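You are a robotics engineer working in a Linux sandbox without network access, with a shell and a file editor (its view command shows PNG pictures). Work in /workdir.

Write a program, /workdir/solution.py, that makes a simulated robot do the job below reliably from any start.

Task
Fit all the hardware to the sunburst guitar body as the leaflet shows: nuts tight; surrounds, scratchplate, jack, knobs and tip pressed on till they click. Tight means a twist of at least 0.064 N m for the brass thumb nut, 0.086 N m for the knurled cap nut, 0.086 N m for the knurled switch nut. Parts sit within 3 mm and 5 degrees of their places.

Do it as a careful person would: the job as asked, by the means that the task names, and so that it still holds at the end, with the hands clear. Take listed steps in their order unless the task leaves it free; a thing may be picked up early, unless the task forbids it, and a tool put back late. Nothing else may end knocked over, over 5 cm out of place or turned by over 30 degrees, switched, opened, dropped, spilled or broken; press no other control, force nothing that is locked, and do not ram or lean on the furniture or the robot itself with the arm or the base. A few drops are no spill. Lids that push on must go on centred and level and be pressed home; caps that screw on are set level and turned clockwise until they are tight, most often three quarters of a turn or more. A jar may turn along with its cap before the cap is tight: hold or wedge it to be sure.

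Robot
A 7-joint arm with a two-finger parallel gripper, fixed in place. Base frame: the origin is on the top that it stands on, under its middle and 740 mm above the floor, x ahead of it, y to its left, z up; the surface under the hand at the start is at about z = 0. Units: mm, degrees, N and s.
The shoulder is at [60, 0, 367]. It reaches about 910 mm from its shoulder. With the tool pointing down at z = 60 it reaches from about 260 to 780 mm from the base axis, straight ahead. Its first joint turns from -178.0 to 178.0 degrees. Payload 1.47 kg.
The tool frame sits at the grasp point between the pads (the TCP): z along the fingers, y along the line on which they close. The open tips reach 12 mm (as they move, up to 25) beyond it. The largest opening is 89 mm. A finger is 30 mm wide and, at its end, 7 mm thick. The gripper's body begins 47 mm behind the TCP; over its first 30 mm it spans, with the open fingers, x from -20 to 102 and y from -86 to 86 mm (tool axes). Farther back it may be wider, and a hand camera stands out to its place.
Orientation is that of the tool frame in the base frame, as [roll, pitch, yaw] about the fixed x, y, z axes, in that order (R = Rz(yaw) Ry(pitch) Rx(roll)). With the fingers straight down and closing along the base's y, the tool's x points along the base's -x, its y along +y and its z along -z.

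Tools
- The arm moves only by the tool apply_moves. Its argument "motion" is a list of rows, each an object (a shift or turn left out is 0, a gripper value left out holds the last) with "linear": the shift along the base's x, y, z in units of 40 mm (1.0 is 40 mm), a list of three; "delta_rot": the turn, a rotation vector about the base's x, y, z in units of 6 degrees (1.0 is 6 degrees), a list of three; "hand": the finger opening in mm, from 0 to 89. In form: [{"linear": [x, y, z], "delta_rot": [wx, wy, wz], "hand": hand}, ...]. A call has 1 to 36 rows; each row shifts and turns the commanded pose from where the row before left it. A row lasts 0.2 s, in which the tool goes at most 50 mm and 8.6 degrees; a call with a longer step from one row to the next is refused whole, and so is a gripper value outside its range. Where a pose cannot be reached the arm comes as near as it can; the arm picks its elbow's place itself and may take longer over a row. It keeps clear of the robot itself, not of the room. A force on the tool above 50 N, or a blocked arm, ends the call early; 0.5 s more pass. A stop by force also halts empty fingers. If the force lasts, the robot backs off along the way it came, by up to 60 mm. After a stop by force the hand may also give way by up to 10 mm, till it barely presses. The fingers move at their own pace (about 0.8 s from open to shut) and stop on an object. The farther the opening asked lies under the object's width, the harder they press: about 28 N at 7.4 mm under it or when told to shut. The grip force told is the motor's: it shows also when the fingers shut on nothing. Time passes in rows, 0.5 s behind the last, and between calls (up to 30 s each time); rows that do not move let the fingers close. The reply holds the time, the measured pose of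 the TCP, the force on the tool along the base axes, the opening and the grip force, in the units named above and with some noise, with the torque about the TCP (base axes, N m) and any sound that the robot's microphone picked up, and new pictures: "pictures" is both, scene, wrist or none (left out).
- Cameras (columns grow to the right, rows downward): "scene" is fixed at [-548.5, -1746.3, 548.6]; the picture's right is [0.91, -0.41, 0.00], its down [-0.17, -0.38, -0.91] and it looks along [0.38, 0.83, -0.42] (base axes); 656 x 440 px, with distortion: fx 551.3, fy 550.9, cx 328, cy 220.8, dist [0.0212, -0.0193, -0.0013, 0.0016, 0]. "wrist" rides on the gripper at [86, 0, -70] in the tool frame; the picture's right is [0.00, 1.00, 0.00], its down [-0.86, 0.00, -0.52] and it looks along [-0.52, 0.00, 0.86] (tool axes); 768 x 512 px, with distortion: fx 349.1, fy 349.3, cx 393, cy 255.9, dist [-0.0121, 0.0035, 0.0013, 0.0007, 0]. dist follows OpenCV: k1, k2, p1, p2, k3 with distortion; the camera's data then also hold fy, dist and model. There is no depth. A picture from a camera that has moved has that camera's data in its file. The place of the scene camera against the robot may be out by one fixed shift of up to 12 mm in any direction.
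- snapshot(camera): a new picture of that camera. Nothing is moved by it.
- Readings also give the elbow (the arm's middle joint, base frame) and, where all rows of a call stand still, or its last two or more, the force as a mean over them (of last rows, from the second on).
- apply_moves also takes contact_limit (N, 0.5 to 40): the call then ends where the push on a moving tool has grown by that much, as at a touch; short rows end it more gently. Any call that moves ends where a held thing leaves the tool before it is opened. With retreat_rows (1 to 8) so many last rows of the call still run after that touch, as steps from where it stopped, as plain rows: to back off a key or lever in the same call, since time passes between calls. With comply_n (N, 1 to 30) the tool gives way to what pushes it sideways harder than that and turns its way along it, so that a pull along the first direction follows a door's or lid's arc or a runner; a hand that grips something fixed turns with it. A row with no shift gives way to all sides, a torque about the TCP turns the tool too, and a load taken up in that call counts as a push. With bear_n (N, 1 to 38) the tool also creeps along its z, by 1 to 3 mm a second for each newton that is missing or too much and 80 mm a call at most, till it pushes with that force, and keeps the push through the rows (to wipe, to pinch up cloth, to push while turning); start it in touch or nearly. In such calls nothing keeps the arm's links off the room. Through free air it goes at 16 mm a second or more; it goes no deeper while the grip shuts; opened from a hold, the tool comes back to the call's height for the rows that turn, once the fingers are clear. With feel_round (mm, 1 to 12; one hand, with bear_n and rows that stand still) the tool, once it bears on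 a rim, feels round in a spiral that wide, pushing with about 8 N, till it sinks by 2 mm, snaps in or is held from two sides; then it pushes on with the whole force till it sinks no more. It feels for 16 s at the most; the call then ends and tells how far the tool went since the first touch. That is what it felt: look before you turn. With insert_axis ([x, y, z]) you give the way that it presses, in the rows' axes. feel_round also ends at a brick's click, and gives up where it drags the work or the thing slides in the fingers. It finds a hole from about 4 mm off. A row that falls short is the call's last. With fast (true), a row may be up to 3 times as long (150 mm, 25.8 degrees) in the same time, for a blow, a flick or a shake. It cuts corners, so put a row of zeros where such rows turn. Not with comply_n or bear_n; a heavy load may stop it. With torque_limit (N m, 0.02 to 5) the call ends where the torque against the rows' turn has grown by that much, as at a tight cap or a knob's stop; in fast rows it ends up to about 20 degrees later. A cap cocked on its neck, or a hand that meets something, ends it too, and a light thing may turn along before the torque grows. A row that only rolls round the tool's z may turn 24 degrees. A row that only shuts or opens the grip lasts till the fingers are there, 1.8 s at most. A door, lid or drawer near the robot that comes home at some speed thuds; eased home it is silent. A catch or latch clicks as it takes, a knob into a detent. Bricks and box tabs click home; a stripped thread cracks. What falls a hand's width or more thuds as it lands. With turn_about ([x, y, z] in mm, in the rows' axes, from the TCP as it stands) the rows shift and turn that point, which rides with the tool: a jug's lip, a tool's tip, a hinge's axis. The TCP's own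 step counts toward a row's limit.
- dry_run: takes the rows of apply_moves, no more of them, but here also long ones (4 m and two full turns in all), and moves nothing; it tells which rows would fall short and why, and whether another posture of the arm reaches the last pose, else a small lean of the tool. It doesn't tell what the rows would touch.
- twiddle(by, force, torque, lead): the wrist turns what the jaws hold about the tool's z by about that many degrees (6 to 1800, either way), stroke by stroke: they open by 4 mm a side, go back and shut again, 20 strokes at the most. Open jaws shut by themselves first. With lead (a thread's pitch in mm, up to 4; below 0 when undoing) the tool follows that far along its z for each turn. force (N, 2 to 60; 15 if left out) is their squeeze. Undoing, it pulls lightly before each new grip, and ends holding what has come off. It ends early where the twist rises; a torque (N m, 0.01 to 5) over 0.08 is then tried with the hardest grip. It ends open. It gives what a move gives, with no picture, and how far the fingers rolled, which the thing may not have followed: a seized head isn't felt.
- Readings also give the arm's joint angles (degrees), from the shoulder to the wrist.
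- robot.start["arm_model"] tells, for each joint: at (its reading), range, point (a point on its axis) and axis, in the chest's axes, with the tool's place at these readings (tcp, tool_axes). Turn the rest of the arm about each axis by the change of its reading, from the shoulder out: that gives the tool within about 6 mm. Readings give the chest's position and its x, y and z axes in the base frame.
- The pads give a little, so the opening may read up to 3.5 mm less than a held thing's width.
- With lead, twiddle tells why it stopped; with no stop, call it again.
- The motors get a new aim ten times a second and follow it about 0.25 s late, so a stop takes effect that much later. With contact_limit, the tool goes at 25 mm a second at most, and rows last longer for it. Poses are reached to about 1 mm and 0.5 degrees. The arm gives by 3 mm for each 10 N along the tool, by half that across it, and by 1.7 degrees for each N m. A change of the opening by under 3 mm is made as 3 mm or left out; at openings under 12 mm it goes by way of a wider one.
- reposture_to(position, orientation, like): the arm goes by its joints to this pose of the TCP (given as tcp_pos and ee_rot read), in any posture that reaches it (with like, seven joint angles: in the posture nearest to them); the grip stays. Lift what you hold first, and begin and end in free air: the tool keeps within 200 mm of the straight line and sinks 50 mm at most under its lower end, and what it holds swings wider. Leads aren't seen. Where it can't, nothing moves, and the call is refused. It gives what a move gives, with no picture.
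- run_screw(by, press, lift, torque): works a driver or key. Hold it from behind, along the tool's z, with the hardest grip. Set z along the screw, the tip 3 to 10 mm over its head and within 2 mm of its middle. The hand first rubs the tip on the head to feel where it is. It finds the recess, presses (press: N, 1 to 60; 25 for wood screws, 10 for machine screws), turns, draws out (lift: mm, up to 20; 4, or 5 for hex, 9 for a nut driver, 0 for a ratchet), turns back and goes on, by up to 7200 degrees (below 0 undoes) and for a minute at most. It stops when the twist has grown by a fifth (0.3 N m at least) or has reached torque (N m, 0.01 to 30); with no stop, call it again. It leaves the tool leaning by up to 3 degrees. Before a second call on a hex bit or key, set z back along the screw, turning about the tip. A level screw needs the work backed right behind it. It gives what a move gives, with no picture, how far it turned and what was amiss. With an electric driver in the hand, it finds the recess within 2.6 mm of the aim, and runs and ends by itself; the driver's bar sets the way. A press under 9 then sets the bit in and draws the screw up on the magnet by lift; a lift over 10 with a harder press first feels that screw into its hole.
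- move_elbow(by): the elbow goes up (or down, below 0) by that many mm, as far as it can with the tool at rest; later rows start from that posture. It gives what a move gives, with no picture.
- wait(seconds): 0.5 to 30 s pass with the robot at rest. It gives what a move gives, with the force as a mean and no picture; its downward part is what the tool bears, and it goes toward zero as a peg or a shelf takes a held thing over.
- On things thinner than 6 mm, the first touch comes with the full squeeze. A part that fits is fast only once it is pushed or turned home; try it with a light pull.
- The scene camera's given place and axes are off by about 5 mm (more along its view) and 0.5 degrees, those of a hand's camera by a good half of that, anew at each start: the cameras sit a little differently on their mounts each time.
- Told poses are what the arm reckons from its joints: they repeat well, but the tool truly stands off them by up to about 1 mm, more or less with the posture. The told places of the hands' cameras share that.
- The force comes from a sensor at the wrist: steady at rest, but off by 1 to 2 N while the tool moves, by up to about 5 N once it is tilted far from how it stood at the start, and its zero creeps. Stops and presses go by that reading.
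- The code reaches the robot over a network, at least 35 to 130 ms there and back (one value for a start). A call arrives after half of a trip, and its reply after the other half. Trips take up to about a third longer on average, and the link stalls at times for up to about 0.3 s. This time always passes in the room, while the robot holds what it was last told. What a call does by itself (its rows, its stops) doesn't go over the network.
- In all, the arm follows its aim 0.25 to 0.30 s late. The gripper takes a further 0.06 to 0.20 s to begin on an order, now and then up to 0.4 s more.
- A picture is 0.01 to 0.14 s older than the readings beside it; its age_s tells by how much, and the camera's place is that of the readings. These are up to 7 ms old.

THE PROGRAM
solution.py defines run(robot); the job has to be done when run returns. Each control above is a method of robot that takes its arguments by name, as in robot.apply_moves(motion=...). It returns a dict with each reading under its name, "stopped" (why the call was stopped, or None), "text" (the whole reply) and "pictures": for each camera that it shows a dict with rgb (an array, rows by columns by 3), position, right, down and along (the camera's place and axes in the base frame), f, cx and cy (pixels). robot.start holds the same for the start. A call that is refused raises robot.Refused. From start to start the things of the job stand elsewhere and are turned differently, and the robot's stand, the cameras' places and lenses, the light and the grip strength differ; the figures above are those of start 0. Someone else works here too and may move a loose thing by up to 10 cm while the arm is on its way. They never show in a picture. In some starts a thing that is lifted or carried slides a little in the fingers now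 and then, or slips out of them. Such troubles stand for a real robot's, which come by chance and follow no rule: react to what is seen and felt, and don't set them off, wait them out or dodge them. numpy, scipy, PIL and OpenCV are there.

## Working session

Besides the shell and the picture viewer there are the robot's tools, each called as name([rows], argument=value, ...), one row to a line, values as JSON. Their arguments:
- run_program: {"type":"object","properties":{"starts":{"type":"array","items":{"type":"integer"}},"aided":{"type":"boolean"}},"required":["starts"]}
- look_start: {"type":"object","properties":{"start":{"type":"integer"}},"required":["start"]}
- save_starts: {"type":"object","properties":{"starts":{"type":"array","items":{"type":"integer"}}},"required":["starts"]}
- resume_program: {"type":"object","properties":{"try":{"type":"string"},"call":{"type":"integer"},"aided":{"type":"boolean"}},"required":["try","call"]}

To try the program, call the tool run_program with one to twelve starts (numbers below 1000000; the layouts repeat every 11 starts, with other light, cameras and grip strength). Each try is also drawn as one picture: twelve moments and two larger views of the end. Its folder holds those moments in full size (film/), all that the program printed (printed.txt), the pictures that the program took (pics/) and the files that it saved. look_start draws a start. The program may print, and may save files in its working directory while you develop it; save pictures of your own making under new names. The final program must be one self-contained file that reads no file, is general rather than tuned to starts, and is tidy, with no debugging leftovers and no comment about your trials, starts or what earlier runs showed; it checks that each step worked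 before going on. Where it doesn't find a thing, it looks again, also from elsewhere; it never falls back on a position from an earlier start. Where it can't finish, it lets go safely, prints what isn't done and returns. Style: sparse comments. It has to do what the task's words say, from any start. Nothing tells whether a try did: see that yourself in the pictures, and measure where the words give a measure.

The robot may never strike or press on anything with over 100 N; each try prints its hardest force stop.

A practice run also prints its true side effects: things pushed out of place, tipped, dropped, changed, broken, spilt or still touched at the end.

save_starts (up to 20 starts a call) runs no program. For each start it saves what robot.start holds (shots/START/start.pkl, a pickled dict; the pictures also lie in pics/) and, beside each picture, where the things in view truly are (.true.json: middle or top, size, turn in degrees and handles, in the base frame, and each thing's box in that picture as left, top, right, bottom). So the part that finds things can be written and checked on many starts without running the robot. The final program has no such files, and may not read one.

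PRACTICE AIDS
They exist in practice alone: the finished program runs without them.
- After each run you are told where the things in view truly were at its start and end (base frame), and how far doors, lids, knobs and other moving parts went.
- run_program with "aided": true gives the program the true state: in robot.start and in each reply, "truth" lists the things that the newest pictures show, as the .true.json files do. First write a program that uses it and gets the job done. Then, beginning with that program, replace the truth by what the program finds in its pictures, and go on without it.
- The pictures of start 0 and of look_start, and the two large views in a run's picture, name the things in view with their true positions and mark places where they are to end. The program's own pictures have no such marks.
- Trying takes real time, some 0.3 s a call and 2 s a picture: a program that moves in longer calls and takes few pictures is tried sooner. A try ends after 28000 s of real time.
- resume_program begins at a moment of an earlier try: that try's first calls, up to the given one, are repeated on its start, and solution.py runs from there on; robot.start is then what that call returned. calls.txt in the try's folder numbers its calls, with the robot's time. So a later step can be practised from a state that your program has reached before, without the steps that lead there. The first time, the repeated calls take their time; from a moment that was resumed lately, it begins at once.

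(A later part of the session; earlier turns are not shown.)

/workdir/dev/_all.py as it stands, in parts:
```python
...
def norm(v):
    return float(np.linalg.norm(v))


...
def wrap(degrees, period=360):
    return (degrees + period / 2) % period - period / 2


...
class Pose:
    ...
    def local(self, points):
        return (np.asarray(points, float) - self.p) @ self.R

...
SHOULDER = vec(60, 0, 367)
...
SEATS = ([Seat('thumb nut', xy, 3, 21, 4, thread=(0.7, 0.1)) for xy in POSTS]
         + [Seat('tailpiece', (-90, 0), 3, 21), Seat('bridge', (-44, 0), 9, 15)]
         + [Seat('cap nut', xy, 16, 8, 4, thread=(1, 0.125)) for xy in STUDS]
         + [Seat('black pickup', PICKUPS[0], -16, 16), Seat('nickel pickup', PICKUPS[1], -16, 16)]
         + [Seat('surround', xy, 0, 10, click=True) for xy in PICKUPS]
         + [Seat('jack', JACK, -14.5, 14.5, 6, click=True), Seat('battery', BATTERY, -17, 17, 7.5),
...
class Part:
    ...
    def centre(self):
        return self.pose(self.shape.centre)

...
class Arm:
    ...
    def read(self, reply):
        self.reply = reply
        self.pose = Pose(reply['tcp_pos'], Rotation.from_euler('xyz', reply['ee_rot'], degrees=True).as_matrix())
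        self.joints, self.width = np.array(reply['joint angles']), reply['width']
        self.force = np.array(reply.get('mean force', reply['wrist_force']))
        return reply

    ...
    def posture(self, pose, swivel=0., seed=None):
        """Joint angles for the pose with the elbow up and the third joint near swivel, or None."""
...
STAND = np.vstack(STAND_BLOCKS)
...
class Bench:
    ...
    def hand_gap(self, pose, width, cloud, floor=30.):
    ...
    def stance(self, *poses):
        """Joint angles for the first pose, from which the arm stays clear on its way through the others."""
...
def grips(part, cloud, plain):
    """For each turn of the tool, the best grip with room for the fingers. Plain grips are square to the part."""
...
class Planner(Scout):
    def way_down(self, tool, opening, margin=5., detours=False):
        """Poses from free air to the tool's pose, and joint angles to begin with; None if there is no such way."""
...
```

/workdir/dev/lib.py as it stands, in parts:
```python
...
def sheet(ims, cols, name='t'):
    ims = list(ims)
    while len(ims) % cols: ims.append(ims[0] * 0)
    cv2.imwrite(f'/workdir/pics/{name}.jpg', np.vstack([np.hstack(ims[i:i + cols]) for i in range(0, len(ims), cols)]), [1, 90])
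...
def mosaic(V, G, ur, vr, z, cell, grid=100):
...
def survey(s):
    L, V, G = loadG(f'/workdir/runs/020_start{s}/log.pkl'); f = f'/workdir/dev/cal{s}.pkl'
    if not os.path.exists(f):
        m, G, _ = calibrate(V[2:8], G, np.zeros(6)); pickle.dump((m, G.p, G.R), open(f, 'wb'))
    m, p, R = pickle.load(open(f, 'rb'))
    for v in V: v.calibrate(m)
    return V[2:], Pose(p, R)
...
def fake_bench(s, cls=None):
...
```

```bash
cd /workdir; cat src/f_bench.py src/g_scout.py src/h_grips.py
```

```text
# ---------------------------------------------------------------- the bench
# Its frame is that of the guitar as first found, lowered to the bench top.

def easel(x0, x1):
    x, t = np.meshgrid(np.linspace(x0, x1, 45), np.linspace(0, 1, 35))
    face = np.stack([x, 161 + 193 * t, 268 * t], -1)
    return np.vstack([face.reshape(-1, 3)] + [face[::2, i] * [1, 1, k] for i in (0, -1) for k in (0.1, 0.3, 0.5, 0.7, 0.85)])


def hollowed(skin):
    for outline in CAVITIES:
        skin = np.vstack([skin[~within(skin, outline)], prism(0, -16, outline, 3), level(resample(outline, 2)[0], -8)])
    return skin


STAND = np.vstack(STAND_BLOCKS)
WALL = 356.
MAT, LEAFLET, CARTONS = box(412, 312, 14, -1), box(424, 200, 7, 261), box(240, 125, 562, 298)
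PLUGS, LEADS = [box(150, 34, 604, v) for v in (-159, 3)], box(200, 196, 585, -78)
FURNITURE = np.vstack([easel(-205, 219), easel(690, 1100), prism(0, 45, CARTONS, 8), prism(0, 60, box(300, 330, 875, -10), 15)]
                      + [prism(0, 22, outline, 5) for outline in PLUGS])
MAT_SKIN, BODY_SKIN = prism(0, 3, MAT, 3), hollowed(prism(3 - TOP, 0, BODY, 3))
TRAY_PLACE = flat(369.4, -48.5, 0)


class Bench:
    """What is known to be where, and how the arm gets about among it."""

    def __init__(self, arm):
        self.arm, self.fixed = arm, STAND
        self.frame = self.body = self.tray = self.held = None
        self.loose, self.fitted = [], []

    def settle(self, body):
        self.body, self.frame = body, flat(*body.p[:2], 0, body.yaw)
        self.fixed = np.vstack([STAND, self.frame(FURNITURE)])

    def mounted(self):
        """What stands on the guitar, in its frame."""
        return FIXTURES + [(seat.kind.shape, seat.place) for seat in self.fitted]

    def things(self, without=None):
        return [thing for thing in self.loose + [self.tray] if thing and thing is not without]

    def cloud(self, point, radius, without=None, body=None):
        """Points on everything near that point."""
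        body = body or self.body
        cloud = np.vstack([self.fixed, self.frame(MAT_SKIN), body(BODY_SKIN)] + [thing.skin for thing in self.things(without)]
                          + [body(pose(shape.skin)) for shape, pose in self.mounted()])
        return cloud[np.linalg.norm((cloud - point)[:, :2], axis=1) < radius]

    def bulk(self):
        """Points on the big things, the guitar counted with its hardware."""
        if self.body is None:
            return self.fixed
        return np.vstack([self.fixed, self.body(BODY_SKIN[::7] + [0, 0, 30])])

    def hand_gap(self, pose, width, cloud, floor=30.):
        boxes = np.vstack([hand_boxes(width), finger_boxes(width)])
        if self.held:
            skin = self.held.skin * [1, 0, 1] + np.abs(self.held.skin) * [0, 1, 0]
            boxes = np.vstack([boxes, [[skin.min(0), skin.max(0)]]])
        near = cloud[np.linalg.norm(cloud - pose([0, 0, -110]), axis=1) < 230]
        corners = pose(box_corners(boxes))
        wall = 99 if self.frame is None else WALL - self.frame.local(corners)[:, 1].max()
        return min(box_gap(pose.local(near), boxes), corners[:, 2].min() - floor, wall)

    def arm_gap(self, links):
        gap = np.linalg.norm(links[:, :2] - MAST, axis=1).min() - 95
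        gap = min(gap, np.linalg.norm(links[-4:] - SHOULDER, axis=1).min() - 120, links[4:, 2].min() - 100)
        if self.frame is not None:
            u, v, z = self.frame.local(links).T
            gap = min(gap, WALL - 60 - v.max(), np.maximum(z - 268, 0.58 * z - 0.81 * (v - 161)).min() - 60)
        return gap

    def stance(self, *poses):
        """Joint angles for the first pose, from which the arm stays clear on its way through the others."""
        best, most = None, -12.
        for swivel in (0, 20, -20, 40, -40, 60, -60, 80):
            first = joints = self.arm.posture(poses[0], swivel)
            gap = 99
            for pose in poses:
                joints = None if joints is None else self.arm.posture(pose, seed=joints)
                gap = -99 if joints is None else min(gap, self.arm_gap(self.arm.links(joints)[1]))
            if gap > most + 5:
                best, most = first, gap
            if most > 10 or (gap == -99 and abs(swivel) > 20 and azimuth(poses[0].p) < 100):
                break
        return best

    def clear_swing(self, start, end, cloud):
        """Whether the arm keeps off everything while its joints run evenly from start to end."""
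        stages = [self.arm.links(joints) for joints in np.linspace(start, end, 3 + int(np.abs(end - start).max() / 6))]
        a, b = stages[0][0].p, stages[-1][0].p
        gaps = vec(*[(self.hand_gap(pose, self.arm.width, cloud), self.arm_gap(links)) for pose, links in stages])
        off_line = max(norm(np.cross(pose.p - a, unit(b - a + 1e-3))) for pose, _ in stages)
        sag = min(a[2], b[2]) - min(pose.p[2] for pose, _ in stages)
        return off_line < 170 and sag < 25 and (gaps > np.minimum((25, 0), np.minimum(gaps[0], gaps[-1]) - 4)).all()

    def travel(self, goal, joints=None):
        """Goes through free air to the goal, by way of higher poses where that is needed."""
        arm, cloud = self.arm, self.bulk()
        joints = self.stance(goal) if joints is None else joints
        if joints is None:
            return False
        here, there = azimuth(arm.pose.p), azimuth(goal.p)

        def hub(share, z):
            side = np.clip(here + (there - here) * share, -110, 95)
            pose = flat(*SHOULDER[:2], 0, side) @ Pose((390, 0, z), pointing(0))
            return arm.posture(pose), pose

        def raised(pose, joints, rise):
            pose = pose.shifted(Z * rise)
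            return arm.posture(pose, seed=joints), pose

        ways = [[], [hub(0.5, 200)], [hub(0.5, 320)], [hub(0.25, 320), hub(0.75, 320)], [hub(share, 380) for share in (0, 0.5, 1)]]
        for rise in (0, 70, 160):
            for way in ways:
                stops = [raised(arm.pose, arm.joints, rise)] * (rise > 0) + way + [raised(goal, joints, rise)] * (rise > 0)
                chain = [arm.joints] + [stop[0] for stop in stops] + [joints]
                if all(q is not None for q in chain) and all(self.clear_swing(a, b, cloud) for a, b in zip(chain, chain[1:])):
                    if all(arm.jump(*stop) for stop in stops + [(joints, goal)]):
                        return True
                    if arm.reply['stopped']:
                        return False
        return False

    def in_sight(self, eye, target):
        cloud, way = self.fixed, unit(eye - target)
        along = (cloud - target) @ way
        between = (along > 15) & (along < norm(eye - target))
        return not (np.linalg.norm(cloud[between] - target - along[between, None] * way, axis=1) < 14).any()

    def look_at(self, target, distance, wishes, unlike=()):
        """A picture of the target from the first of the wished (roll, slant) pairs that the arm can take."""
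        cloud = self.bulk()
        for roll, slant in wishes:
            pose = viewpoint(target, distance, azimuth(target) + roll, slant)
            eye = pose(View.NOMINAL.p)
            if (all(angle(eye - target, view.pose.p - target) > 22 for view in unlike)
                    and self.hand_gap(pose, self.arm.width, cloud) > 20 and self.in_sight(eye, target) and self.travel(pose)):
                return self.arm.look()
        return None

    def look_round(self, target, distance, rolls, slant=30):
        """Pictures of the target from several sides, as near to these as the arm can get."""
        views = []
        for roll in rolls:
            wishes = sorted(itertools.product(range(-165, 166, 15), range(10, 61, 10)),
                            key=lambda wish: abs(wrap(wish[0] - roll)) + 2 * abs(wish[1] - slant))
            view = self.look_at(target, distance, wishes, views) or self.look_at(target, distance + 90, wishes, views)
            views += [view] * bool(view)
        return views


# ---------------------------------------------------------------- looking for things

class Scout(Bench):
    white = None

    def find_guitar(self):
        arm, views, body = self.arm, [], None
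        arm.rise(430 - arm.pose.p[2])
        for sides in ((10, 60), (35, -30, 100), (-80, 130)):
            for side in sides:
                if self.travel(viewpoint(SHOULDER * [1, 1, 0] + turn(Z, side) @ X * 440, 560, side, 0)):
                    views.append(arm.look())
            body = find_body(views)
            if body:
                break
        if not body:
            raise GiveUp('the guitar body is not to be seen')
        self.settle(body)
        views = [self.look_at(body([30, 0, 0]), distance, [(roll * k, slant + more) for k in (1, 0.7) for more in (0, -10, 10)])
                 for distance, roll, slant in ((290, -100, 31), (230, -50, 20), (300, 0, 40), (330, 0, 8), (230, 50, 20), (290, 100, 31))]
        arm.mount, body, _ = calibrate([view for view in views if view], body, arm.mount)
        self.settle(body)

    def survey(self, offset=0.):
        """Pictures of the whole bench top, as far as the arm reaches."""
        spots = plane(self.frame, (-370 + offset, 560), (-340 + offset, 300), 0, 150).reshape(-1, 3)
        local = self.frame.local(spots)
        radius = np.linalg.norm((spots - SHOULDER)[:, :2], axis=1)
        spots = spots[((np.abs(local[:, 0]) > 190) | (local[:, 1] < -170)) & (radius > 110) & (radius < 800)]
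        spots = [spot for spot in spots if abs(azimuth(spot)) < 145]
        wishes = [(roll, slant) for slant in (15, 25, 5, 35, -8, 45, -20) for roll in (0, 30, -30, 60, -60)]
        spots = sorted(spots, key=azimuth, reverse=azimuth(self.arm.pose.p) > azimuth(self.frame.p))
        views = [self.look_at(spot, 270, wishes) for spot in spots]
        return [view for view in views if view]

    def missing(self):
        present = [thing.kind for thing in self.loose + self.fitted]
        return [kind for kind in KINDS.values() for _ in range(kind.count - present.count(kind))]

    def search(self, views, wanted, point=None, half=0.):
        """Scans the pictures for parts on the bench and on the guitar: all over, or round a point."""
        u, v, _ = (0, 0, 0) if point is None else self.frame.local(point)
        window = (vec(-470, 580), vec(-400, 340)) if point is None else (u + vec(-half, half), v + vec(-half, half))
        relief = Relief(views, self.frame, *window)
        for outline in (self.body(level(BODY, 0)), self.frame(level(LEAFLET, 0)), self.frame(level(CARTONS, 0))):
            relief.bar(outline)
        found = scan(relief, views, self.white, wanted, self.things(), 0)
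        if point is not None and within(self.body.local([point]), BODY * (1 + half / 100))[0]:
            relief = Relief(views, self.frame.shifted(Z * (TOP - 17.5)), *window, supports=17)
            relief.bar(self.body(level(BODY, 0)), outside=True)
            known = [Part(None, self.body @ pose, shape) for shape, pose in self.mounted()]
            found += scan(relief, views, self.white, wanted, self.things() + known, TOP + 25)
        found.sort(key=lambda part: -part.merit)
        return [part for n, part in enumerate(found) if [p.kind for p in found[:n]].count(part.kind) < wanted.count(part.kind)]

    def take_stock(self, offset=0.):
        self.arm.hand(89)
        views = self.survey(offset)
        if self.white is None:
            self.white = np.median(np.vstack([view.rgb[::8, ::8].reshape(-1, 3) for view in views]), 0) + 5
        middle = (self.frame @ TRAY_PLACE).p
        views += self.look_round(middle, 220, (-70, 70), 25)
        pose, score = fit(TRAY, self.frame @ TRAY_PLACE, nearest_views(views, middle, 8), (10, 6, 4, 3, 2), np.eye(6)[[0, 1, 2, 5]])
        self.tray = Part(None, flat(*pose.p[:2], 0, pose.yaw), TRAY) if score > 0.2 else None
        self.loose = []
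        self.loose = self.search(views, self.missing())

    def ground(self, part):
        """Sets the part down on the face that it is seen to rest on."""
        faces = [0, 3, TOP, TOP - 16] + [10, 17] * bool(self.tray)
        faces += [other.foot + other.shape.high[2] for other in self.loose
                  if other.kind.period and norm(other.centre - part.centre) < other.shape.radius]
        if not within(self.frame.local([part.centre]), MAT)[0]:
            faces.remove(3)
        step = min((face - part.foot for face in faces), key=lambda step: abs(step + 0.5))
        part.pose = part.pose.shifted(Z * (step if abs(step + 0.5) < 2.6 else -0.5))

    def inspect(self, part):
        """Looks at a part closely and puts the result in its stead; gives None if it isn't there."""
        self.arm.hand(89)
        views = self.look_round(part.centre, 165, (-60, 0, 60))
        self.loose.remove(part)
        found = self.search(views, [part.kind], part.centre, 24)
        if not found:
            return None
        part = polish(found[0], views)
        if 50 < part.pose.tilt < 130:
            end = heading(part.pose.axis) - azimuth(part.centre)
            views += self.look_round(part.centre, 165, (end, end + 180), 50)
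            part = polish(part, views)
        if part.score - off_colour(part, views, self.white) < 0.26:
            return None
        for other in self.loose:
            near = nearest_views(views, other.centre)
            if len(near) > 1 and norm(other.centre - part.centre) < 45 + other.shape.radius:
                better = polish(Part(other.kind, other.pose), near)
                other.pose = better.pose if better.score > 0.3 else other.pose
        self.ground(part)
        self.loose.append(part)
        return part

    def look_about(self, point, half):
        """Adds the missing parts that lie round that point."""
        self.arm.hand(89)
        self.loose += self.search(self.look_round(point, 130 + half, (-90, -30, 30, 90), 25), self.missing(), point, half)

    def locate(self, kind, hint=None):
        """A part of that kind, freshly seen from close by."""
        for attempt in range(9):
            known = sorted((part for part in self.loose if part.kind is kind), key=lambda part: -part.merit)
            if known:
                hint = known[0].centre
                part = self.inspect(known[0])
                if part:
                    return part
            if hint is not None and attempt % 3 < 2:
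                self.look_about(hint, 130)
                hint = None
            else:
                self.take_stock(25. * (attempt % 4))
                if kind in self.missing():
                    self.look_about(self.body.p, 200)
        raise GiveUp(f'the {kind.name} is not to be seen')

    def landmarks(self, near, reach=125.):
        """What can be seen on the guitar round that point of its frame."""
        shown = [(shape, pose) for shape, pose in FIXTURES if not any(
            norm((pose.p - seat.place.p)[:2]) < seat.kind.shape.radius and shape not in (POST, STUD, TOGGLE) for seat in self.fitted)]
        shown += [(seat.kind.shape, seat.place) for seat in self.fitted]
        return Group([(shape, pose) for shape, pose in shown if norm((pose.p - near)[:2]) < reach])

    def spot_guitar(self):
        self.arm.hand(89)
        views = self.look_round(self.body([-20, 0, 0]), 260, (-50, 50), 25)
        marks = self.landmarks(np.zeros(3), 250)
        starts = [self.body.nudged(vec(*self.body.R @ (du, dv, 0), 0, 0, spin))
                  for du, dv, spin in itertools.product((0, -8, 8), (0, -8, 8), (0, -4, 4))]
        body, score = max((fit(marks, start, views, (8, 5, 3, 2), PLANAR) for start in starts), key=lambda found: found[1])
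        if score < 0.25:
            raise GiveUp('the guitar body is no longer where it was')
        self.body = body


# ---------------------------------------------------------------- choosing grips

LEANS = (-34, 70)


class Grip:
    """The tool's pose in a part's frame. Where the part is to be laid down anew, lean tells how to hold the tool then."""

    def __init__(self, tool, opening, bite, cost, lean=0.):
        self.tool, self.opening, self.bite, self.cost, self.lean = tool, opening, bite, cost, lean


def finger_room(tool, boxes, cloud):
    """The fingers' gap to anything, and their gap to what stands beside them."""
    points = tool.local(cloud)
    points = points[(np.abs(points - [0, 0, 5]) < [30, boxes[:, 1, 1].max() + 12, 40]).all(1)]
    return min(box_gap(points, boxes), tool(box_corners(boxes))[:, 2].min()), box_gap(points - 5 * tool.R[2], boxes)


def laying(part, pitch, lean):
    """The tool's lean for laying a part down that is gripped at this pitch, and a cost; upright is best."""
    aims = [(pitch, part.kind.topple / 2, 0)]
    if part.pose.tilt > 135:
        aims += [(wrap(pitch + quarter), 12, 12) for quarter in (90, -90)]
    for aim, slack, cost in aims:
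        best = np.clip(aim, *LEANS)
        if abs(aim - best) <= slack:
            return best, cost + 4 * abs(aim - best) / slack + abs(best) / 30
    return lean, 25


def grips(part, cloud, plain):
    """For each turn of the tool, the best grip with room for the fingers. Plain grips are square to the part."""
    kind, band, found = part.kind, part.kind.band, []
    middle, tip = band.line.mean(0), reach(band.width)
    cloud = cloud[np.linalg.norm(cloud - part.centre, axis=1) < part.shape.radius + 60]
    depths = middle[2] - np.arange(kind.tips[0], kind.tips[1] + 0.1, 0.75) if plain else np.arange(-4, 11, 1.25)
    for side, pitch in itertools.product(band.sides, [0] if plain else range(-180, 180, 10)):
        R = pointing(side, pitch)
        yaw, lean = facing(part.pose.R @ R)
        slope = abs((part.pose.R @ R)[2, 1])
        if not LEANS[0] <= lean <= LEANS[1] or slope > 0.26:
            continue
        lean_after, base = laying(part, pitch, lean)
        base += abs(wrap(yaw - azimuth(part.centre))) / 70 + abs(lean) / 30 + 12 * slope
        options = []
        for slide, offset, depth in itertools.product(band.slides, [0] if plain else (0, -4, 4, -8, 8, -12, 12), depths):
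            shift = turn(Z, side) @ X * slide
            tool = Pose(middle + shift + R @ (-offset, 0, depth - tip), R)
            line = tool.local(band.line + shift)
            bites = (tip - line[:, 2])[(np.abs(line[:, 0]) < 13.5) & (line[:, 2] < tip - 0.2)]
            length = len(bites) * norm(band.line[1] - band.line[0])
            if length < 1 or bites.max() < min(2.5, 0.6 * norm(band.line[-1] - band.line[0])):
                continue
            cost = base - 0.7 * min(length, 7) - min(bites.max(), 5) + 0.08 * abs(slide) + 0.15 * abs(offset)
            if not plain:
                laid = Pose(R=pointing(0, lean_after))
                fall = (laid @ tool.inv())(part.shape.points)[:, 2].min() - laid(box_corners(finger_boxes(band.width)))[:, 2].min()
                if fall > (1.5 if kind.topple < 40 else 7):
                    continue
                cost += 0.6 * max(fall + 1, 0)
            options.append((cost, tool, bites.max()))
        best = None
        for cost, tool, bite in sorted(options, key=lambda option: option[0]):
            if best and cost > best.cost:
                break
            for margin, extra in ((4.5, 0), (2.5, 3)):
                opening = band.width + 2 * margin
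                gap, beside = finger_room(part.pose @ tool, finger_boxes(opening, band.width), cloud)
                total = cost + extra + 1.5 * max(4 - beside, 0)
                if gap > 0.55 and beside > 1.2 and (not best or total < best.cost):
                    best = Grip(tool, opening, bite, total, lean_after)
                if gap <= 0 and margin == 4.5 and beside > 4:
                    break
        found += [best] * bool(best)
    return sorted(found, key=lambda grip: grip.cost)


class Planner(Scout):
    def way_down(self, tool, opening, margin=5., detours=False):
        """Poses from free air to the tool's pose, and joint angles to begin with; None if there is no such way."""
        cloud = self.cloud(tool.p, 330)
        cloud = cloud[cloud[:, 2] > tool.p[2] + 8]
        if self.hand_gap(tool, opening, cloud, -10) < margin:
            return None
        bulk = self.bulk()
        asides = [turn(Z, side) @ X * far for far in (25, 50) for side in range(0, 360, 45)] if detours else []
        for aside in [np.zeros(3)] + asides:
            low = tool.shifted(Z * 20)
            rises = (rise for rise in range(55, 200, 15) if self.hand_gap(tool.shifted(aside + Z * rise), opening, bulk) > 24)
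            way = [tool.shifted(aside + Z * next(rises, 90))] + [low.shifted(aside), low] * bool(aside.any()) + [tool]
            stages = [a.shifted((b.p - a.p) * share) for a, b in zip(way, way[1:]) for share in np.linspace(0, 1, 7)]
            if all(self.hand_gap(stage, opening, self.fixed, -10) > margin for stage in stages):
                joints = self.stance(*way)
                return None if joints is None else (way, joints)
        return None

    def ways_to(self, seat, grip, opening, body=None):
        """Yields the part's pose and the way to it, for each turn at which a part so gripped can be brought to its seat."""
        body, kind = body or self.body, seat.kind
        place = body @ seat.place
        near, options = self.cloud(place.p, 120, body=body), []
        boxes = finger_boxes(opening, kind.band.width)
        for spin in range(0, 360, kind.period or 15):
            goal = Pose(place.p, place.R @ turn(Z, spin))
            tool = goal.shifted(Z * seat.drop) @ grip
            sweep = [Pose(tool.p, turn(Z, a) @ tool.R) for a in ((-100, -50, 0, 50, 100) if seat.thread else (0,))]
            beside = min(finger_room(pose, boxes, near)[1] for pose in sweep)
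            if beside > 1.5:
                roll = abs(wrap(facing(tool.R)[0] - azimuth(place.p)))
                options.append((roll / 50 + max(5 - beside, 0), goal, tool, sweep))
        held, self.held = self.held, Part(kind, grip.inv())
        try:
            for _, goal, tool, sweep in sorted(options, key=lambda option: option[0]):
                way = self.way_down(tool, opening)
                if way and all(self.hand_gap(pose, opening, self.fixed, 0) > 5 and self.stance(pose) is not None for pose in sweep):
                    return goal, *way
            return None
        finally:
            self.held = held

    def plan_pick(self, part, seat=None):
        """A grip and the way to it: a plain one that suits the seat or, with no seat, one for laying the part anew."""
        if seat and part.pose.tilt > 1:
            return None
        suits = {}
        for grip in grips(part, self.cloud(part.centre, 150, part), bool(seat)):
            others, self.loose = self.loose, [other for other in self.loose if other is not part]
            way = self.way_down(part.pose @ grip.tool, grip.opening, detours=True)
            self.loose = others
            if way and (not seat or not part.kind.period or self.ways_to(seat, grip.tool, grip.opening)):
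                yield grip, *way

    def clear_spots(self, part):
        """Free places on the bench that the arm reaches with ease, the nearest first."""
        spots = plane(self.frame, (-410, 520), (-370, 300), 0, 20).reshape(-1, 3)
        radius = np.linalg.norm((spots - SHOULDER)[:, :2], axis=1)
        spots = spots[(radius > 270) & (radius < 600) & [abs(azimuth(spot)) < 112 for spot in spots]]
        cloud = np.vstack([self.cloud(SHOULDER, 800, part), self.frame(level(inside(LEADS, 8), 0))])
        room = cKDTree(cloud[:, :2]).query(spots[:, :2])[0] - part.shape.radius
        cost = np.linalg.norm(spots - part.centre, axis=1) + 12 * np.maximum(55 - room, 0)
        return [spots[n] for n in np.argsort(cost) if room[n] > 28]

    def plan_laying(self, part, grip):
        """The tool's pose and the way to it for laying the part down on a free place."""
        held, self.held = self.held, Part(part.kind, grip.tool.inv())
        try:
            for spot in self.clear_spots(part)[:60:4]:
                for roll in (90, -90, 45, -45, 0, 135, -135):
                    tool = Pose(R=pointing(azimuth(spot) + roll, grip.lean))
                    laid = Part(part.kind, tool @ self.held.pose)
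                    lowest = min(laid.foot, tool(box_corners(finger_boxes(part.kind.band.width)))[:, 2].min())
                    tool = tool.shifted(spot - laid.centre * [1, 1, 0] - Z * lowest)
                    if self.hand_gap(tool.shifted(Z * 3), grip.opening + 10, self.cloud(spot, 330, part), -10) > 8:
                        way = self.way_down(tool, grip.opening + 10, 8)
                        if way:
                            return way
            return None
        finally:
            self.held = held
```

```bash
cd /workdir; cat dev/hooks.py dev/build.py dev/lib.py dev/t_plan.py dev/t_stock.py
```

```text
# ---- development hooks
import pickle, time, traceback, sys
np.set_printoptions(suppress=True, precision=2, linewidth=170)
LOG = []; TAG = ['']
_look = Arm.look
def look(self):
    v = _look(self)
    pic = self.reply['pictures']['wrist']
    LOG.append(dict(tag=TAG[0], pic=pic, width=self.width, q=self.joints, p=self.pose.p, R=self.pose.R, truth=self.reply.get('truth'), mount=self.mount.copy(), time=self.reply['time']))
    v.index = len(LOG) - 1
    return v
Arm.look = look
_out = open('out.txt', 'w')
def say(*a):
    print(*a, file=_out, flush=True)
def save(): pickle.dump(LOG, open('log.pkl', 'wb'))
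def guarded(f):
    def run(robot):
        t = time.time()
        if 'arm_model' not in robot.start:
            robot.start['arm_model'] = pickle.load(open('/workdir/shots/0/start.pkl', 'rb'))['arm_model']
        try: f(robot)
        except Exception: say(traceback.format_exc()); print('CRASH', traceback.format_exc()[-300:])
        say('real time', round(time.time() - t)); save()
    return run
"usage: build.py [exp.py]  -> solution.py = src/* (+ dev hooks + experiment)"
import glob, sys
s = ''.join(open(f).read() for f in sorted(glob.glob('/workdir/src/*.py')))
if len(sys.argv) > 1:
    s += open('/workdir/dev/hooks.py').read()
    for f in sys.argv[1:]:
        if f != '-': s += '\n' + open(f).read()
open('/workdir/solution.py', 'w').write(s); compile(s, 's', 'exec')
import glob, pickle, json, time, os
_src = ''.join(open(f).read() for f in sorted(glob.glob('/workdir/src/*.py')))
_src=_src.replace('self.spacing, solids = spacing, list(solids)','self.solids=solids; self.spacing, solids = spacing, list(solids); self._h=hollows; self._l=list(lines)+([(cone[1],circle(cone[3]))] if cone else [])')
open('/workdir/dev/_all.py','w').write(_src)
exec(compile(_src, '/workdir/dev/_all.py', 'exec'))
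def load(path, mount=np.zeros(6)):
    L = pickle.load(open(path, 'rb'))
    return L, [View(l['pic'], l.get('width', 88.8), mount) for l in L]
def crop(view, centre, half_mm, size=300, items=(), label=''):
    uv = view.project(centre); k = size / 2 / (half_mm * view.scale(centre))
    M = np.array([[k, 0, size / 2 - k * uv[0]], [0, k, size / 2 - k * uv[1]]])
    im = cv2.warpAffine(view.rgb[:, :, ::-1].copy(), M, (size, size), flags=cv2.INTER_CUBIC)
    for it in items:
        _, px, _, _ = view.outline(it[0], it[1])
        for p in px @ M[:, :2].T + M[:, 2]:
            cv2.circle(im, (int(p[0] * 16), int(p[1] * 16)), 12, it[2] if len(it) > 2 else (0, 255, 0), -1, cv2.LINE_AA, 4)
    if label: cv2.putText(im, label, (3, 14), 0, .45, (0, 255, 255), 1, cv2.LINE_AA)
    return im
def sheet(ims, cols, name='t'):
    ims = list(ims)
    while len(ims) % cols: ims.append(ims[0] * 0)
    cv2.imwrite(f'/workdir/pics/{name}.jpg', np.vstack([np.hstack(ims[i:i + cols]) for i in range(0, len(ims), cols)]), [1, 90])
np.set_printoptions(suppress=True, precision=2, linewidth=170)
def loadG(path):
    L, V = load(path); m, p, R = L[0]['G']
    for v in V: v.calibrate(m)
    return L, V, Pose(p, R)
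def mosaic(V, G, ur, vr, z, cell, grid=100):
    P = plane(G, ur, vr, z - TOP, cell); best = np.zeros(P.shape[:2]); im = np.zeros(P.shape, 'u1')
    for v in V:
        px = v.project(P); d = v.pose.p - P; w = np.minimum(v.clearance(px) / 10, 1) * (d[..., 2] / np.linalg.norm(d, axis=-1)) ** 2 / d[..., 2]
        m = w > best; im[m] = v.sample(px, v.rgb)[m]; best[m] = w[m]
    im = im[::-1, :, ::-1].copy()
    for u in range(math.ceil(ur[0] / grid) * grid, ur[1], grid):
        for w in range(math.ceil(vr[0] / grid) * grid, vr[1], grid):
            c = (int((u - ur[0]) / cell), int((vr[1] - w) / cell)); cv2.circle(im, c, 1, (0, 255, 0), -1)
            if w < vr[0] + grid: cv2.putText(im, str(u), c, 0, .4, (0, 255, 0))
            if u < ur[0] + grid: cv2.putText(im, str(w), c, 0, .4, (0, 255, 0))
    return im
exec(open('/workdir/dev/common.py').read())
def rims(shape, pose, views, span=3):
    "per rim: outward offset and height offset suggested by the pictures"
    hol = [(z, o) for z0, z1, o in shape._h for z in (z0, z1)]
    for kind, z, o in [('s', z, o) for z0, z1, o in shape.solids for z in (z0, z1)] + [('h',) + h for h in hol] + [('l',) + l for l in shape._l]:
        p, t = resample(o, 1.); p = np.c_[p, np.full(len(p), z)]; n = np.c_[t[:, 1], -t[:, 0], 0 * t[:, 0]]; t = np.c_[t, 0 * t[:, 0]]
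        A, b, w = [], [], []
        for v in views:
            way = unit(pose.local(v.pose.p) - p); seen = ~shape.holds(p[:, None] + way[:, None] * shape.MARCH[:, None]).any(1)
            px = v.project(pose(p)); seen &= v.clearance(px) > 2
            if seen.sum() < 3: continue
            nn = unit(v.project(pose(p + .1 * t)) - px)[:, ::-1] * [1, -1]
            off, wo = v.match(px[seen], nn[seen], span)
            A.append(np.c_[((v.project(pose(p + n)) - px) * nn).sum(1), ((v.project(pose(p + Z)) - px) * nn).sum(1)][seen]); b.append(off); w.append(wo)
        if not A: continue
        A, b, w = np.vstack(A), np.concatenate(b), np.concatenate(w); x = np.zeros(2)
        for _ in range(6):
            ww = w / (1 + ((b - A @ x) / .7) ** 2); x = np.linalg.solve(A.T @ (A * ww[:, None]) + np.eye(2), A.T @ (ww * b))
        print(f'   {kind} z={z} size={np.ptp(o,axis=0)} c={o.mean(0)} n={len(b)} worth={ww.mean():.2f} dr={x[0]:.2f} dz={x[1]:.2f}')
class FakeRobot:
    class Refused(Exception): pass
    def __init__(s, n=0):
        s.start = pickle.load(open(f'/workdir/shots/{n}/start.pkl', 'rb'))
def fake_arm(n=0):
    a = Arm(FakeRobot(n)); a.n = 0
    def jump(j, p): a.joints, a.pose, a.aim = j, p, p; a.n += 1; return True
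    def move(*p, **k): a.joints = a.posture(p[-1], seed=a.joints); a.pose = a.aim = p[-1]; return True
    a.jump, a.move, a.look = jump, move, lambda: (a.pose, a.joints, a.n)
    return a
TT = pickle.load(open('/workdir/dev/truth.pkl', 'rb'))
def survey(s):
    L, V, G = loadG(f'/workdir/runs/020_start{s}/log.pkl'); f = f'/workdir/dev/cal{s}.pkl'
    if not os.path.exists(f):
        m, G, _ = calibrate(V[2:8], G, np.zeros(6)); pickle.dump((m, G.p, G.R), open(f, 'wb'))
    m, p, R = pickle.load(open(f, 'rb'))
    for v in V: v.calibrate(m)
    return V[2:], Pose(p, R)
def best_views(V, c, n=3, margin=12):
    return sorted([v for v in V if v.clearance(v.project(c)) > margin], key=lambda v: norm(v.pose.p - c))[:n]
TN={'brass thumb nut':'thumb nut','knurled cap nut':'cap nut','knurled switch nut':'switch nut','black switch washer':'washer','gold volume knob':'gold knob','black tone knob':'black knob','amber switch tip':'tip','round jack cup':'jack','guitar bridge':'bridge','guitar tailpiece':'tailpiece','nickel humbucker':'nickel pickup','black humbucker':'black pickup','cream pickup surround':'surround','blue block battery':'battery','cream scratchplate':'scratchplate'}
def truth_parts(s):
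    T=[dict(t,kind=TN[t['name']]) for t in TT[s%11] if t['name'] in TN]
    if s%11==2: T.append(dict(kind='jack',centre=[274.5,-9,11],tilt=0,yaw=0))
    return T
def fake_bench(s, cls=None):
    V,G=survey(s); a=fake_arm(s); b=(cls or Planner)(a); b.settle(G)
    F,tp,tR,white=pickle.load(open(f'/workdir/dev/found{s}.pkl','rb')); b.white=white; b.tray=Part(None,flat(*tp[:2],0,Pose(tp,tR).yaw),TRAY)
    b.loose=[Part(KINDS[n],Pose(p,R)) for n,p,R,m in F]
    for p in b.loose:
        if not p.kind.period:
            t=p.pose.tilt; t=0 if t<7 else 180 if t>173 else t; p.pose.R=turn(Z,heading(p.pose.axis))@turn(Y,t)
        b.ground(p)
    return b
exec(open('/workdir/dev/lib.py').read())
import sys
cv2.setNumThreads(1)
for s in map(int,sys.argv[1:]):
    b=fake_bench(s); o=[]; t00=time.time()
    for seat in SEATS:
        c=[p for p in b.loose if p.kind is seat.kind]
        if not c: o.append(f'no {seat.kind.name}'); continue
        part=c[0]; t0=time.time()
        b0=b.ways_to; b.ways_to=lambda *a:True
        r=next(b.plan_pick(part,seat),None); b.ways_to=b0
        if r is None:
            for r in b.plan_pick(part):
                w=b.plan_laying(part,r[0])
                if w: break
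            else: r=None
            o.append(f"{seat.kind.name} t{part.pose.tilt:.0f} "+(f"relay lean {facing((part.pose@r[0].tool).R)[1]:.0f}->{r[0].lean:.0f} c{r[0].cost:.0f} b{r[0].bite:.1f} n{len(r[1])} {time.time()-t0:.0f}s" if r else f'NONE {b.frame.local(part.centre)}'))
        elif r[0].cost>-2 or len(r[1])>2: o.append(f'{seat.kind.name} c{r[0].cost:.1f} b{r[0].bite:.1f} n{len(r[1])}')
        b.loose.remove(part); b.fitted.append(seat)
    print(s,f'{time.time()-t00:.0f}s',' | '.join(o))
exec(open('/workdir/dev/lib.py').read())
import sys
cv2.setNumThreads(1)
for s in map(int,sys.argv[1:]):
    t0=time.time()
    V,G=survey(s); V=V[6:]; a=fake_arm(s); b=Planner(a); b.settle(G); b.survey=lambda o:list(V); b.look_round=lambda *a:[]; a.hand=lambda w:0
    b.take_stock(); A=[polish(p,nearest_views(V,p.centre,5)) for p in b.loose]; T=truth_parts(s); o=[]
    pickle.dump(([(p.kind.name,p.pose.p,p.pose.R,p.merit) for p in A],b.tray.pose.p,b.tray.pose.R,b.white),open(f'/workdir/dev/found{s}.pkl','wb'))
    for p in A:
        t=min([t for t in T if t['kind']==p.kind.name],key=lambda t:norm(vec(*t['centre'])-p.centre)); d=norm(vec(*t['centre'])-p.centre)
        if d>4.5 or abs(t['tilt']-p.pose.tilt)>7 or p.score<0.35: o.append(f"{p.kind.name} d{d:.1f} t{p.pose.tilt:.0f}/{t['tilt']} f{p.score:.2f}")
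    print(s,len(A),f'{time.time()-t0:.0f}s',' | '.join(o))
```

```bash
cd /workdir; cat > dev/t_why.py <<'E'
exec(open('/workdir/dev/lib.py').read())
import sys, collections
cv2.setNumThreads(1)
def why(b, part, plain):
    G=grips(part,b.cloud(part.centre,150,part),plain); c=collections.Counter()
    others,b.loose=b.loose,[o for o in b.loose if o is not part]
    for g in G[:40]:
        tool=part.pose@g.tool
        cloud=b.cloud(tool.p,330); cloud=cloud[cloud[:,2]>tool.p[2]+8]
        hg=b.hand_gap(tool,g.opening,cloud,-10)
        if hg<5:
            fx=b.hand_gap(tool,g.opening,b.fixed,-10); st=b.hand_gap(tool,g.opening,STAND,-10)
            c['hand:'+('stand' if st<5 else 'furn' if fx<5 else 'other')]+=1; continue
        if b.stance(tool) is None:
            c['noik' if b.arm.posture(tool) is None else 'armgap']+=1; continue
        c['ok' if b.way_down(tool,g.opening,detours=True) else 'way']+=1
    b.loose=others
    return len(G),dict(c)
for a in sys.argv[1:]:
    s,*names=a.split(':'); b=fake_bench(int(s))
    for seat in SEATS:
        c=[p for p in b.loose if p.kind is seat.kind]
        if not c: continue
        part=c[0]
        if seat.kind.name.replace(' ','') in names:
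            print(s,seat.kind.name,b.frame.local(part.centre).round(),'base',part.centre.round(),'r',round(norm((part.centre-SHOULDER)[:2])),'t',round(part.pose.tilt),'yaw',round(wrap(part.pose.yaw-b.frame.yaw)),why(b,part,True) if part.pose.tilt<1 else '',why(b,part,False))
        b.loose.remove(part); b.fitted.append(seat)
E
(OMP_NUM_THREADS=1 timeout 500 python3 dev/t_why.py 0:blackknob 1:bridge 2:thumbnut:capnut:surround:jack:tip 3:bridge:goldknob 4:battery:scratchplate:blackknob:goldknob > /tmp/w1.txt 2>&1 &
OMP_NUM_THREADS=1 timeout 500 python3 dev/t_why.py 5:switchnut 6:bridge:scratchplate 7:tailpiece:bridge 8:tailpiece:battery:scratchplate:blackknob 9:capnut:scratchplate:blackknob 10:thumbnut:blackpickup > /tmp/w2.txt 2>&1; wait); cat /tmp/w1.txt /tmp/w2.txt
```

```text
0 black knob [257. 218.   8.] base [ 553. -140.    8.] r 512 t 0 yaw 90 (24, {'hand:furn': 24}) (245, {'hand:furn': 33, 'hand:stand': 6, 'ok': 1})
0 black knob [ 369. -177.    8.] base [ 158. -250.    8.] r 268 t 0 yaw 90 (24, {'ok': 24}) (254, {'ok': 38, 'way': 2})
1 bridge [248. -79.   5.] base [ 208. -131.    5.] r 197 t 0 yaw 2 (2, {'way': 1, 'hand:stand': 1}) (22, {'way': 1, 'ok': 8, 'noik': 1, 'hand:stand': 11, 'hand:furn': 1})
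2 thumb nut [ 400. -138.   13.] base [ 199. -134.   13.] r 193 t 0 yaw 90 (6, {'noik': 2, 'hand:stand': 4}) (65, {'noik': 4, 'hand:stand': 27, 'ok': 8, 'way': 1})
2 thumb nut [ 350. -130.   13.] base [206. -84.  13.] r 169 t 0 yaw 90 (4, {'hand:stand': 4}) (47, {'hand:stand': 36, 'ok': 2, 'way': 2})
2 cap nut [392. -80.  16.] base [ 256. -125.   16.] r 233 t 0 yaw 90 (8, {'ok': 8}) (168, {'ok': 35, 'way': 1, 'hand:stand': 3, 'noik': 1})
2 cap nut [352. -85.  16.] base [252. -85.  16.] r 210 t 0 yaw 90 (2, {'way': 2}) (141, {'way': 11, 'noik': 5, 'ok': 20, 'hand:stand': 4})
2 surround [-403.  115.    4.] base [447. 671.   4.] r 774 t 0 yaw 78 (2, {'noik': 2}) (20, {'noik': 13, 'ok': 7})
2 surround [-283.   71.    4.] base [403. 551.   4.] r 649 t 0 yaw 91 (2, {'ok': 2}) (20, {'ok': 9, 'noik': 7, 'hand:other': 4})
2 jack [275. -61.  11.] base [275.  -8.  11.] r 215 t 0 yaw 90 (24, {'way': 24}) (264, {'way': 23, 'noik': 2, 'ok': 14, 'hand:other': 1})
2 tip [ 392. -192.    6.] base [ 145. -126.    6.] r 152 t 88 yaw 107  (15, {'hand:stand': 15})
3 bridge [ 373. -214.    5.] base [ 231. -129.    5.] r 214 t 0 yaw 113 (2, {'way': 1, 'hand:stand': 1}) (22, {'way': 3, 'ok': 7, 'noik': 1, 'hand:stand': 11})
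3 gold knob [ 314. -143.   21.] base [239. -38.  21.] r 183 t 20 yaw -88  (145, {'way': 11, 'noik': 7, 'hand:stand': 18, 'ok': 4})
3 gold knob [357. 156.   8.] base [482. 143.   8.] r 446 t 0 yaw 45 (24, {'ok': 24}) (264, {'ok': 38, 'hand:furn': 2})
4 battery [271. 234.   8.] base [474. 258.   8.] r 488 t 0 yaw -91 (2, {'hand:furn': 2}) (22, {'hand:furn': 11, 'hand:stand': 9, 'ok': 2})
4 scratchplate [364. 183.   6.] base [504. 156.   6.] r 470 t 0 yaw -109 (0, {}) (0, {})
4 gold knob [289. 268.   8.] base [511. 269.   8.] r 525 t 0 yaw 45 (24, {'hand:stand': 9, 'ok': 4, 'hand:furn': 11}) (264, {'hand:stand': 30, 'ok': 4, 'hand:furn': 6})
4 gold knob [459.  11.   8.] base [449. -33.   8.] r 390 t 0 yaw 45 (0, {}) (128, {'ok': 37, 'way': 3})
4 black knob [256. -58.   8.] base [257.  62.   8.] r 206 t 0 yaw 45 (24, {'way': 22, 'hand:stand': 2}) (264, {'way': 17, 'ok': 12, 'noik': 8, 'hand:stand': 3})
4 black knob [372. 135.  20.] base [475. 116.  20.] r 431 t 0 yaw 45 (24, {'ok': 24}) (256, {'ok': 40})
5 switch nut [362.  10.  14.] base [417.  72.  14.] r 364 t 0 yaw 45 (0, {}) (51, {'ok': 39, 'noik': 1})
6 bridge [ 246. -122.    5.] base [243.  60.   5.] r 192 t 0 yaw 174 (2, {'noik': 1, 'hand:stand': 1}) (20, {'noik': 1, 'way': 2, 'hand:stand': 12, 'ok': 5})
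6 scratchplate [482. 160.   6.] base [608.  94.   6.] r 556 t 0 yaw 173 (0, {}) (21, {'ok': 16, 'hand:furn': 5})
7 tailpiece [288. 283.   6.] base [ 617. -120.    6.] r 570 t 0 yaw 143 (2, {'hand:stand': 1, 'hand:furn': 1}) (22, {'hand:stand': 14, 'hand:furn': 8})
7 bridge [ 250. -130.    5.] base [205. -82.   5.] r 167 t 0 yaw 4 (2, {'noik': 1, 'hand:stand': 1}) (22, {'noik': 1, 'way': 2, 'hand:stand': 12, 'ok': 6, 'hand:other': 1})
8 tailpiece [282.  28.   6.] base [372. 142.   6.] r 343 t 0 yaw 2 (0, {}) (0, {})
8 battery [293. 307.   8.] base [576. 332.   8.] r 614 t 0 yaw -99 (0, {}) (18, {'hand:stand': 10, 'hand:furn': 8})
8 scratchplate [433. 139.   6.] base [557. 115.   6.] r 510 t 0 yaw 97 (0, {}) (0, {})
8 black knob [481.  85.   8.] base [554.  42.   8.] r 496 t 0 yaw 45 (24, {'ok': 24}) (264, {'ok': 40})
8 black knob [261. 317.   8.] base [560. 362.   8.] r 617 t 0 yaw 45 (24, {'hand:stand': 24}) (261, {'hand:stand': 40})
9 cap nut [ 327. -108.   16.] base [271. -23.  16.] r 213 t 0 yaw 45 (2, {'way': 2}) (144, {'way': 13, 'ok': 14, 'noik': 8, 'hand:stand': 5})
9 cap nut [324. -57.  16.] base [305.  16.  16.] r 245 t 0 yaw 45 (2, {'ok': 2}) (113, {'ok': 27, 'way': 2, 'noik': 5, 'hand:stand': 6})
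9 scratchplate [385. 134.   6.] base [483. 107.   6.] r 437 t 0 yaw -15 (0, {}) (0, {})
9 black knob [361. 310.   8.] base [592. 248.   8.] r 587 t 180 yaw -180  (251, {'hand:stand': 27, 'armgap': 1, 'ok': 4, 'hand:furn': 8})
9 black knob [367. -37.  21.] base [350.  -1.  21.] r 290 t 20 yaw -89  (144, {'ok': 36, 'noik': 3, 'way': 1})
10 thumb nut [ 354. -103.   13.] base [260.  -2.  13.] r 200 t 0 yaw 45 (20, {'way': 15, 'noik': 5}) (107, {'way': 20, 'noik': 10, 'ok': 7, 'hand:stand': 3})
10 thumb nut [356. -21.  16.] base [320.  54.  16.] r 265 t 23 yaw -176  (81, {'ok': 30, 'noik': 8, 'way': 2})
10 black pickup [-131. -256.   13.] base [-191.  232.   13.] r 342 t 0 yaw 109 (2, {'armgap': 1, 'hand:stand': 1}) (22, {'armgap': 1, 'ok': 8, 'hand:stand': 12, 'way': 1})
```

```bash
cd /workdir; cat > /tmp/v.py <<'E'
exec(open('/workdir/dev/lib.py').read())
ims=[]
for s in (4,8,9,6):
    V,G=survey(s); b=fake_bench(s)
    im=mosaic(V[6:],G,(230,570),(-20,350),8,0.8,50)
    cv2.putText(im,f'L{s}',(20,20),0,.6,(0,255,255),1); ims.append(im)
sheet(ims,4)
E
python3 /tmp/v.py
```

```text
(no output)
```

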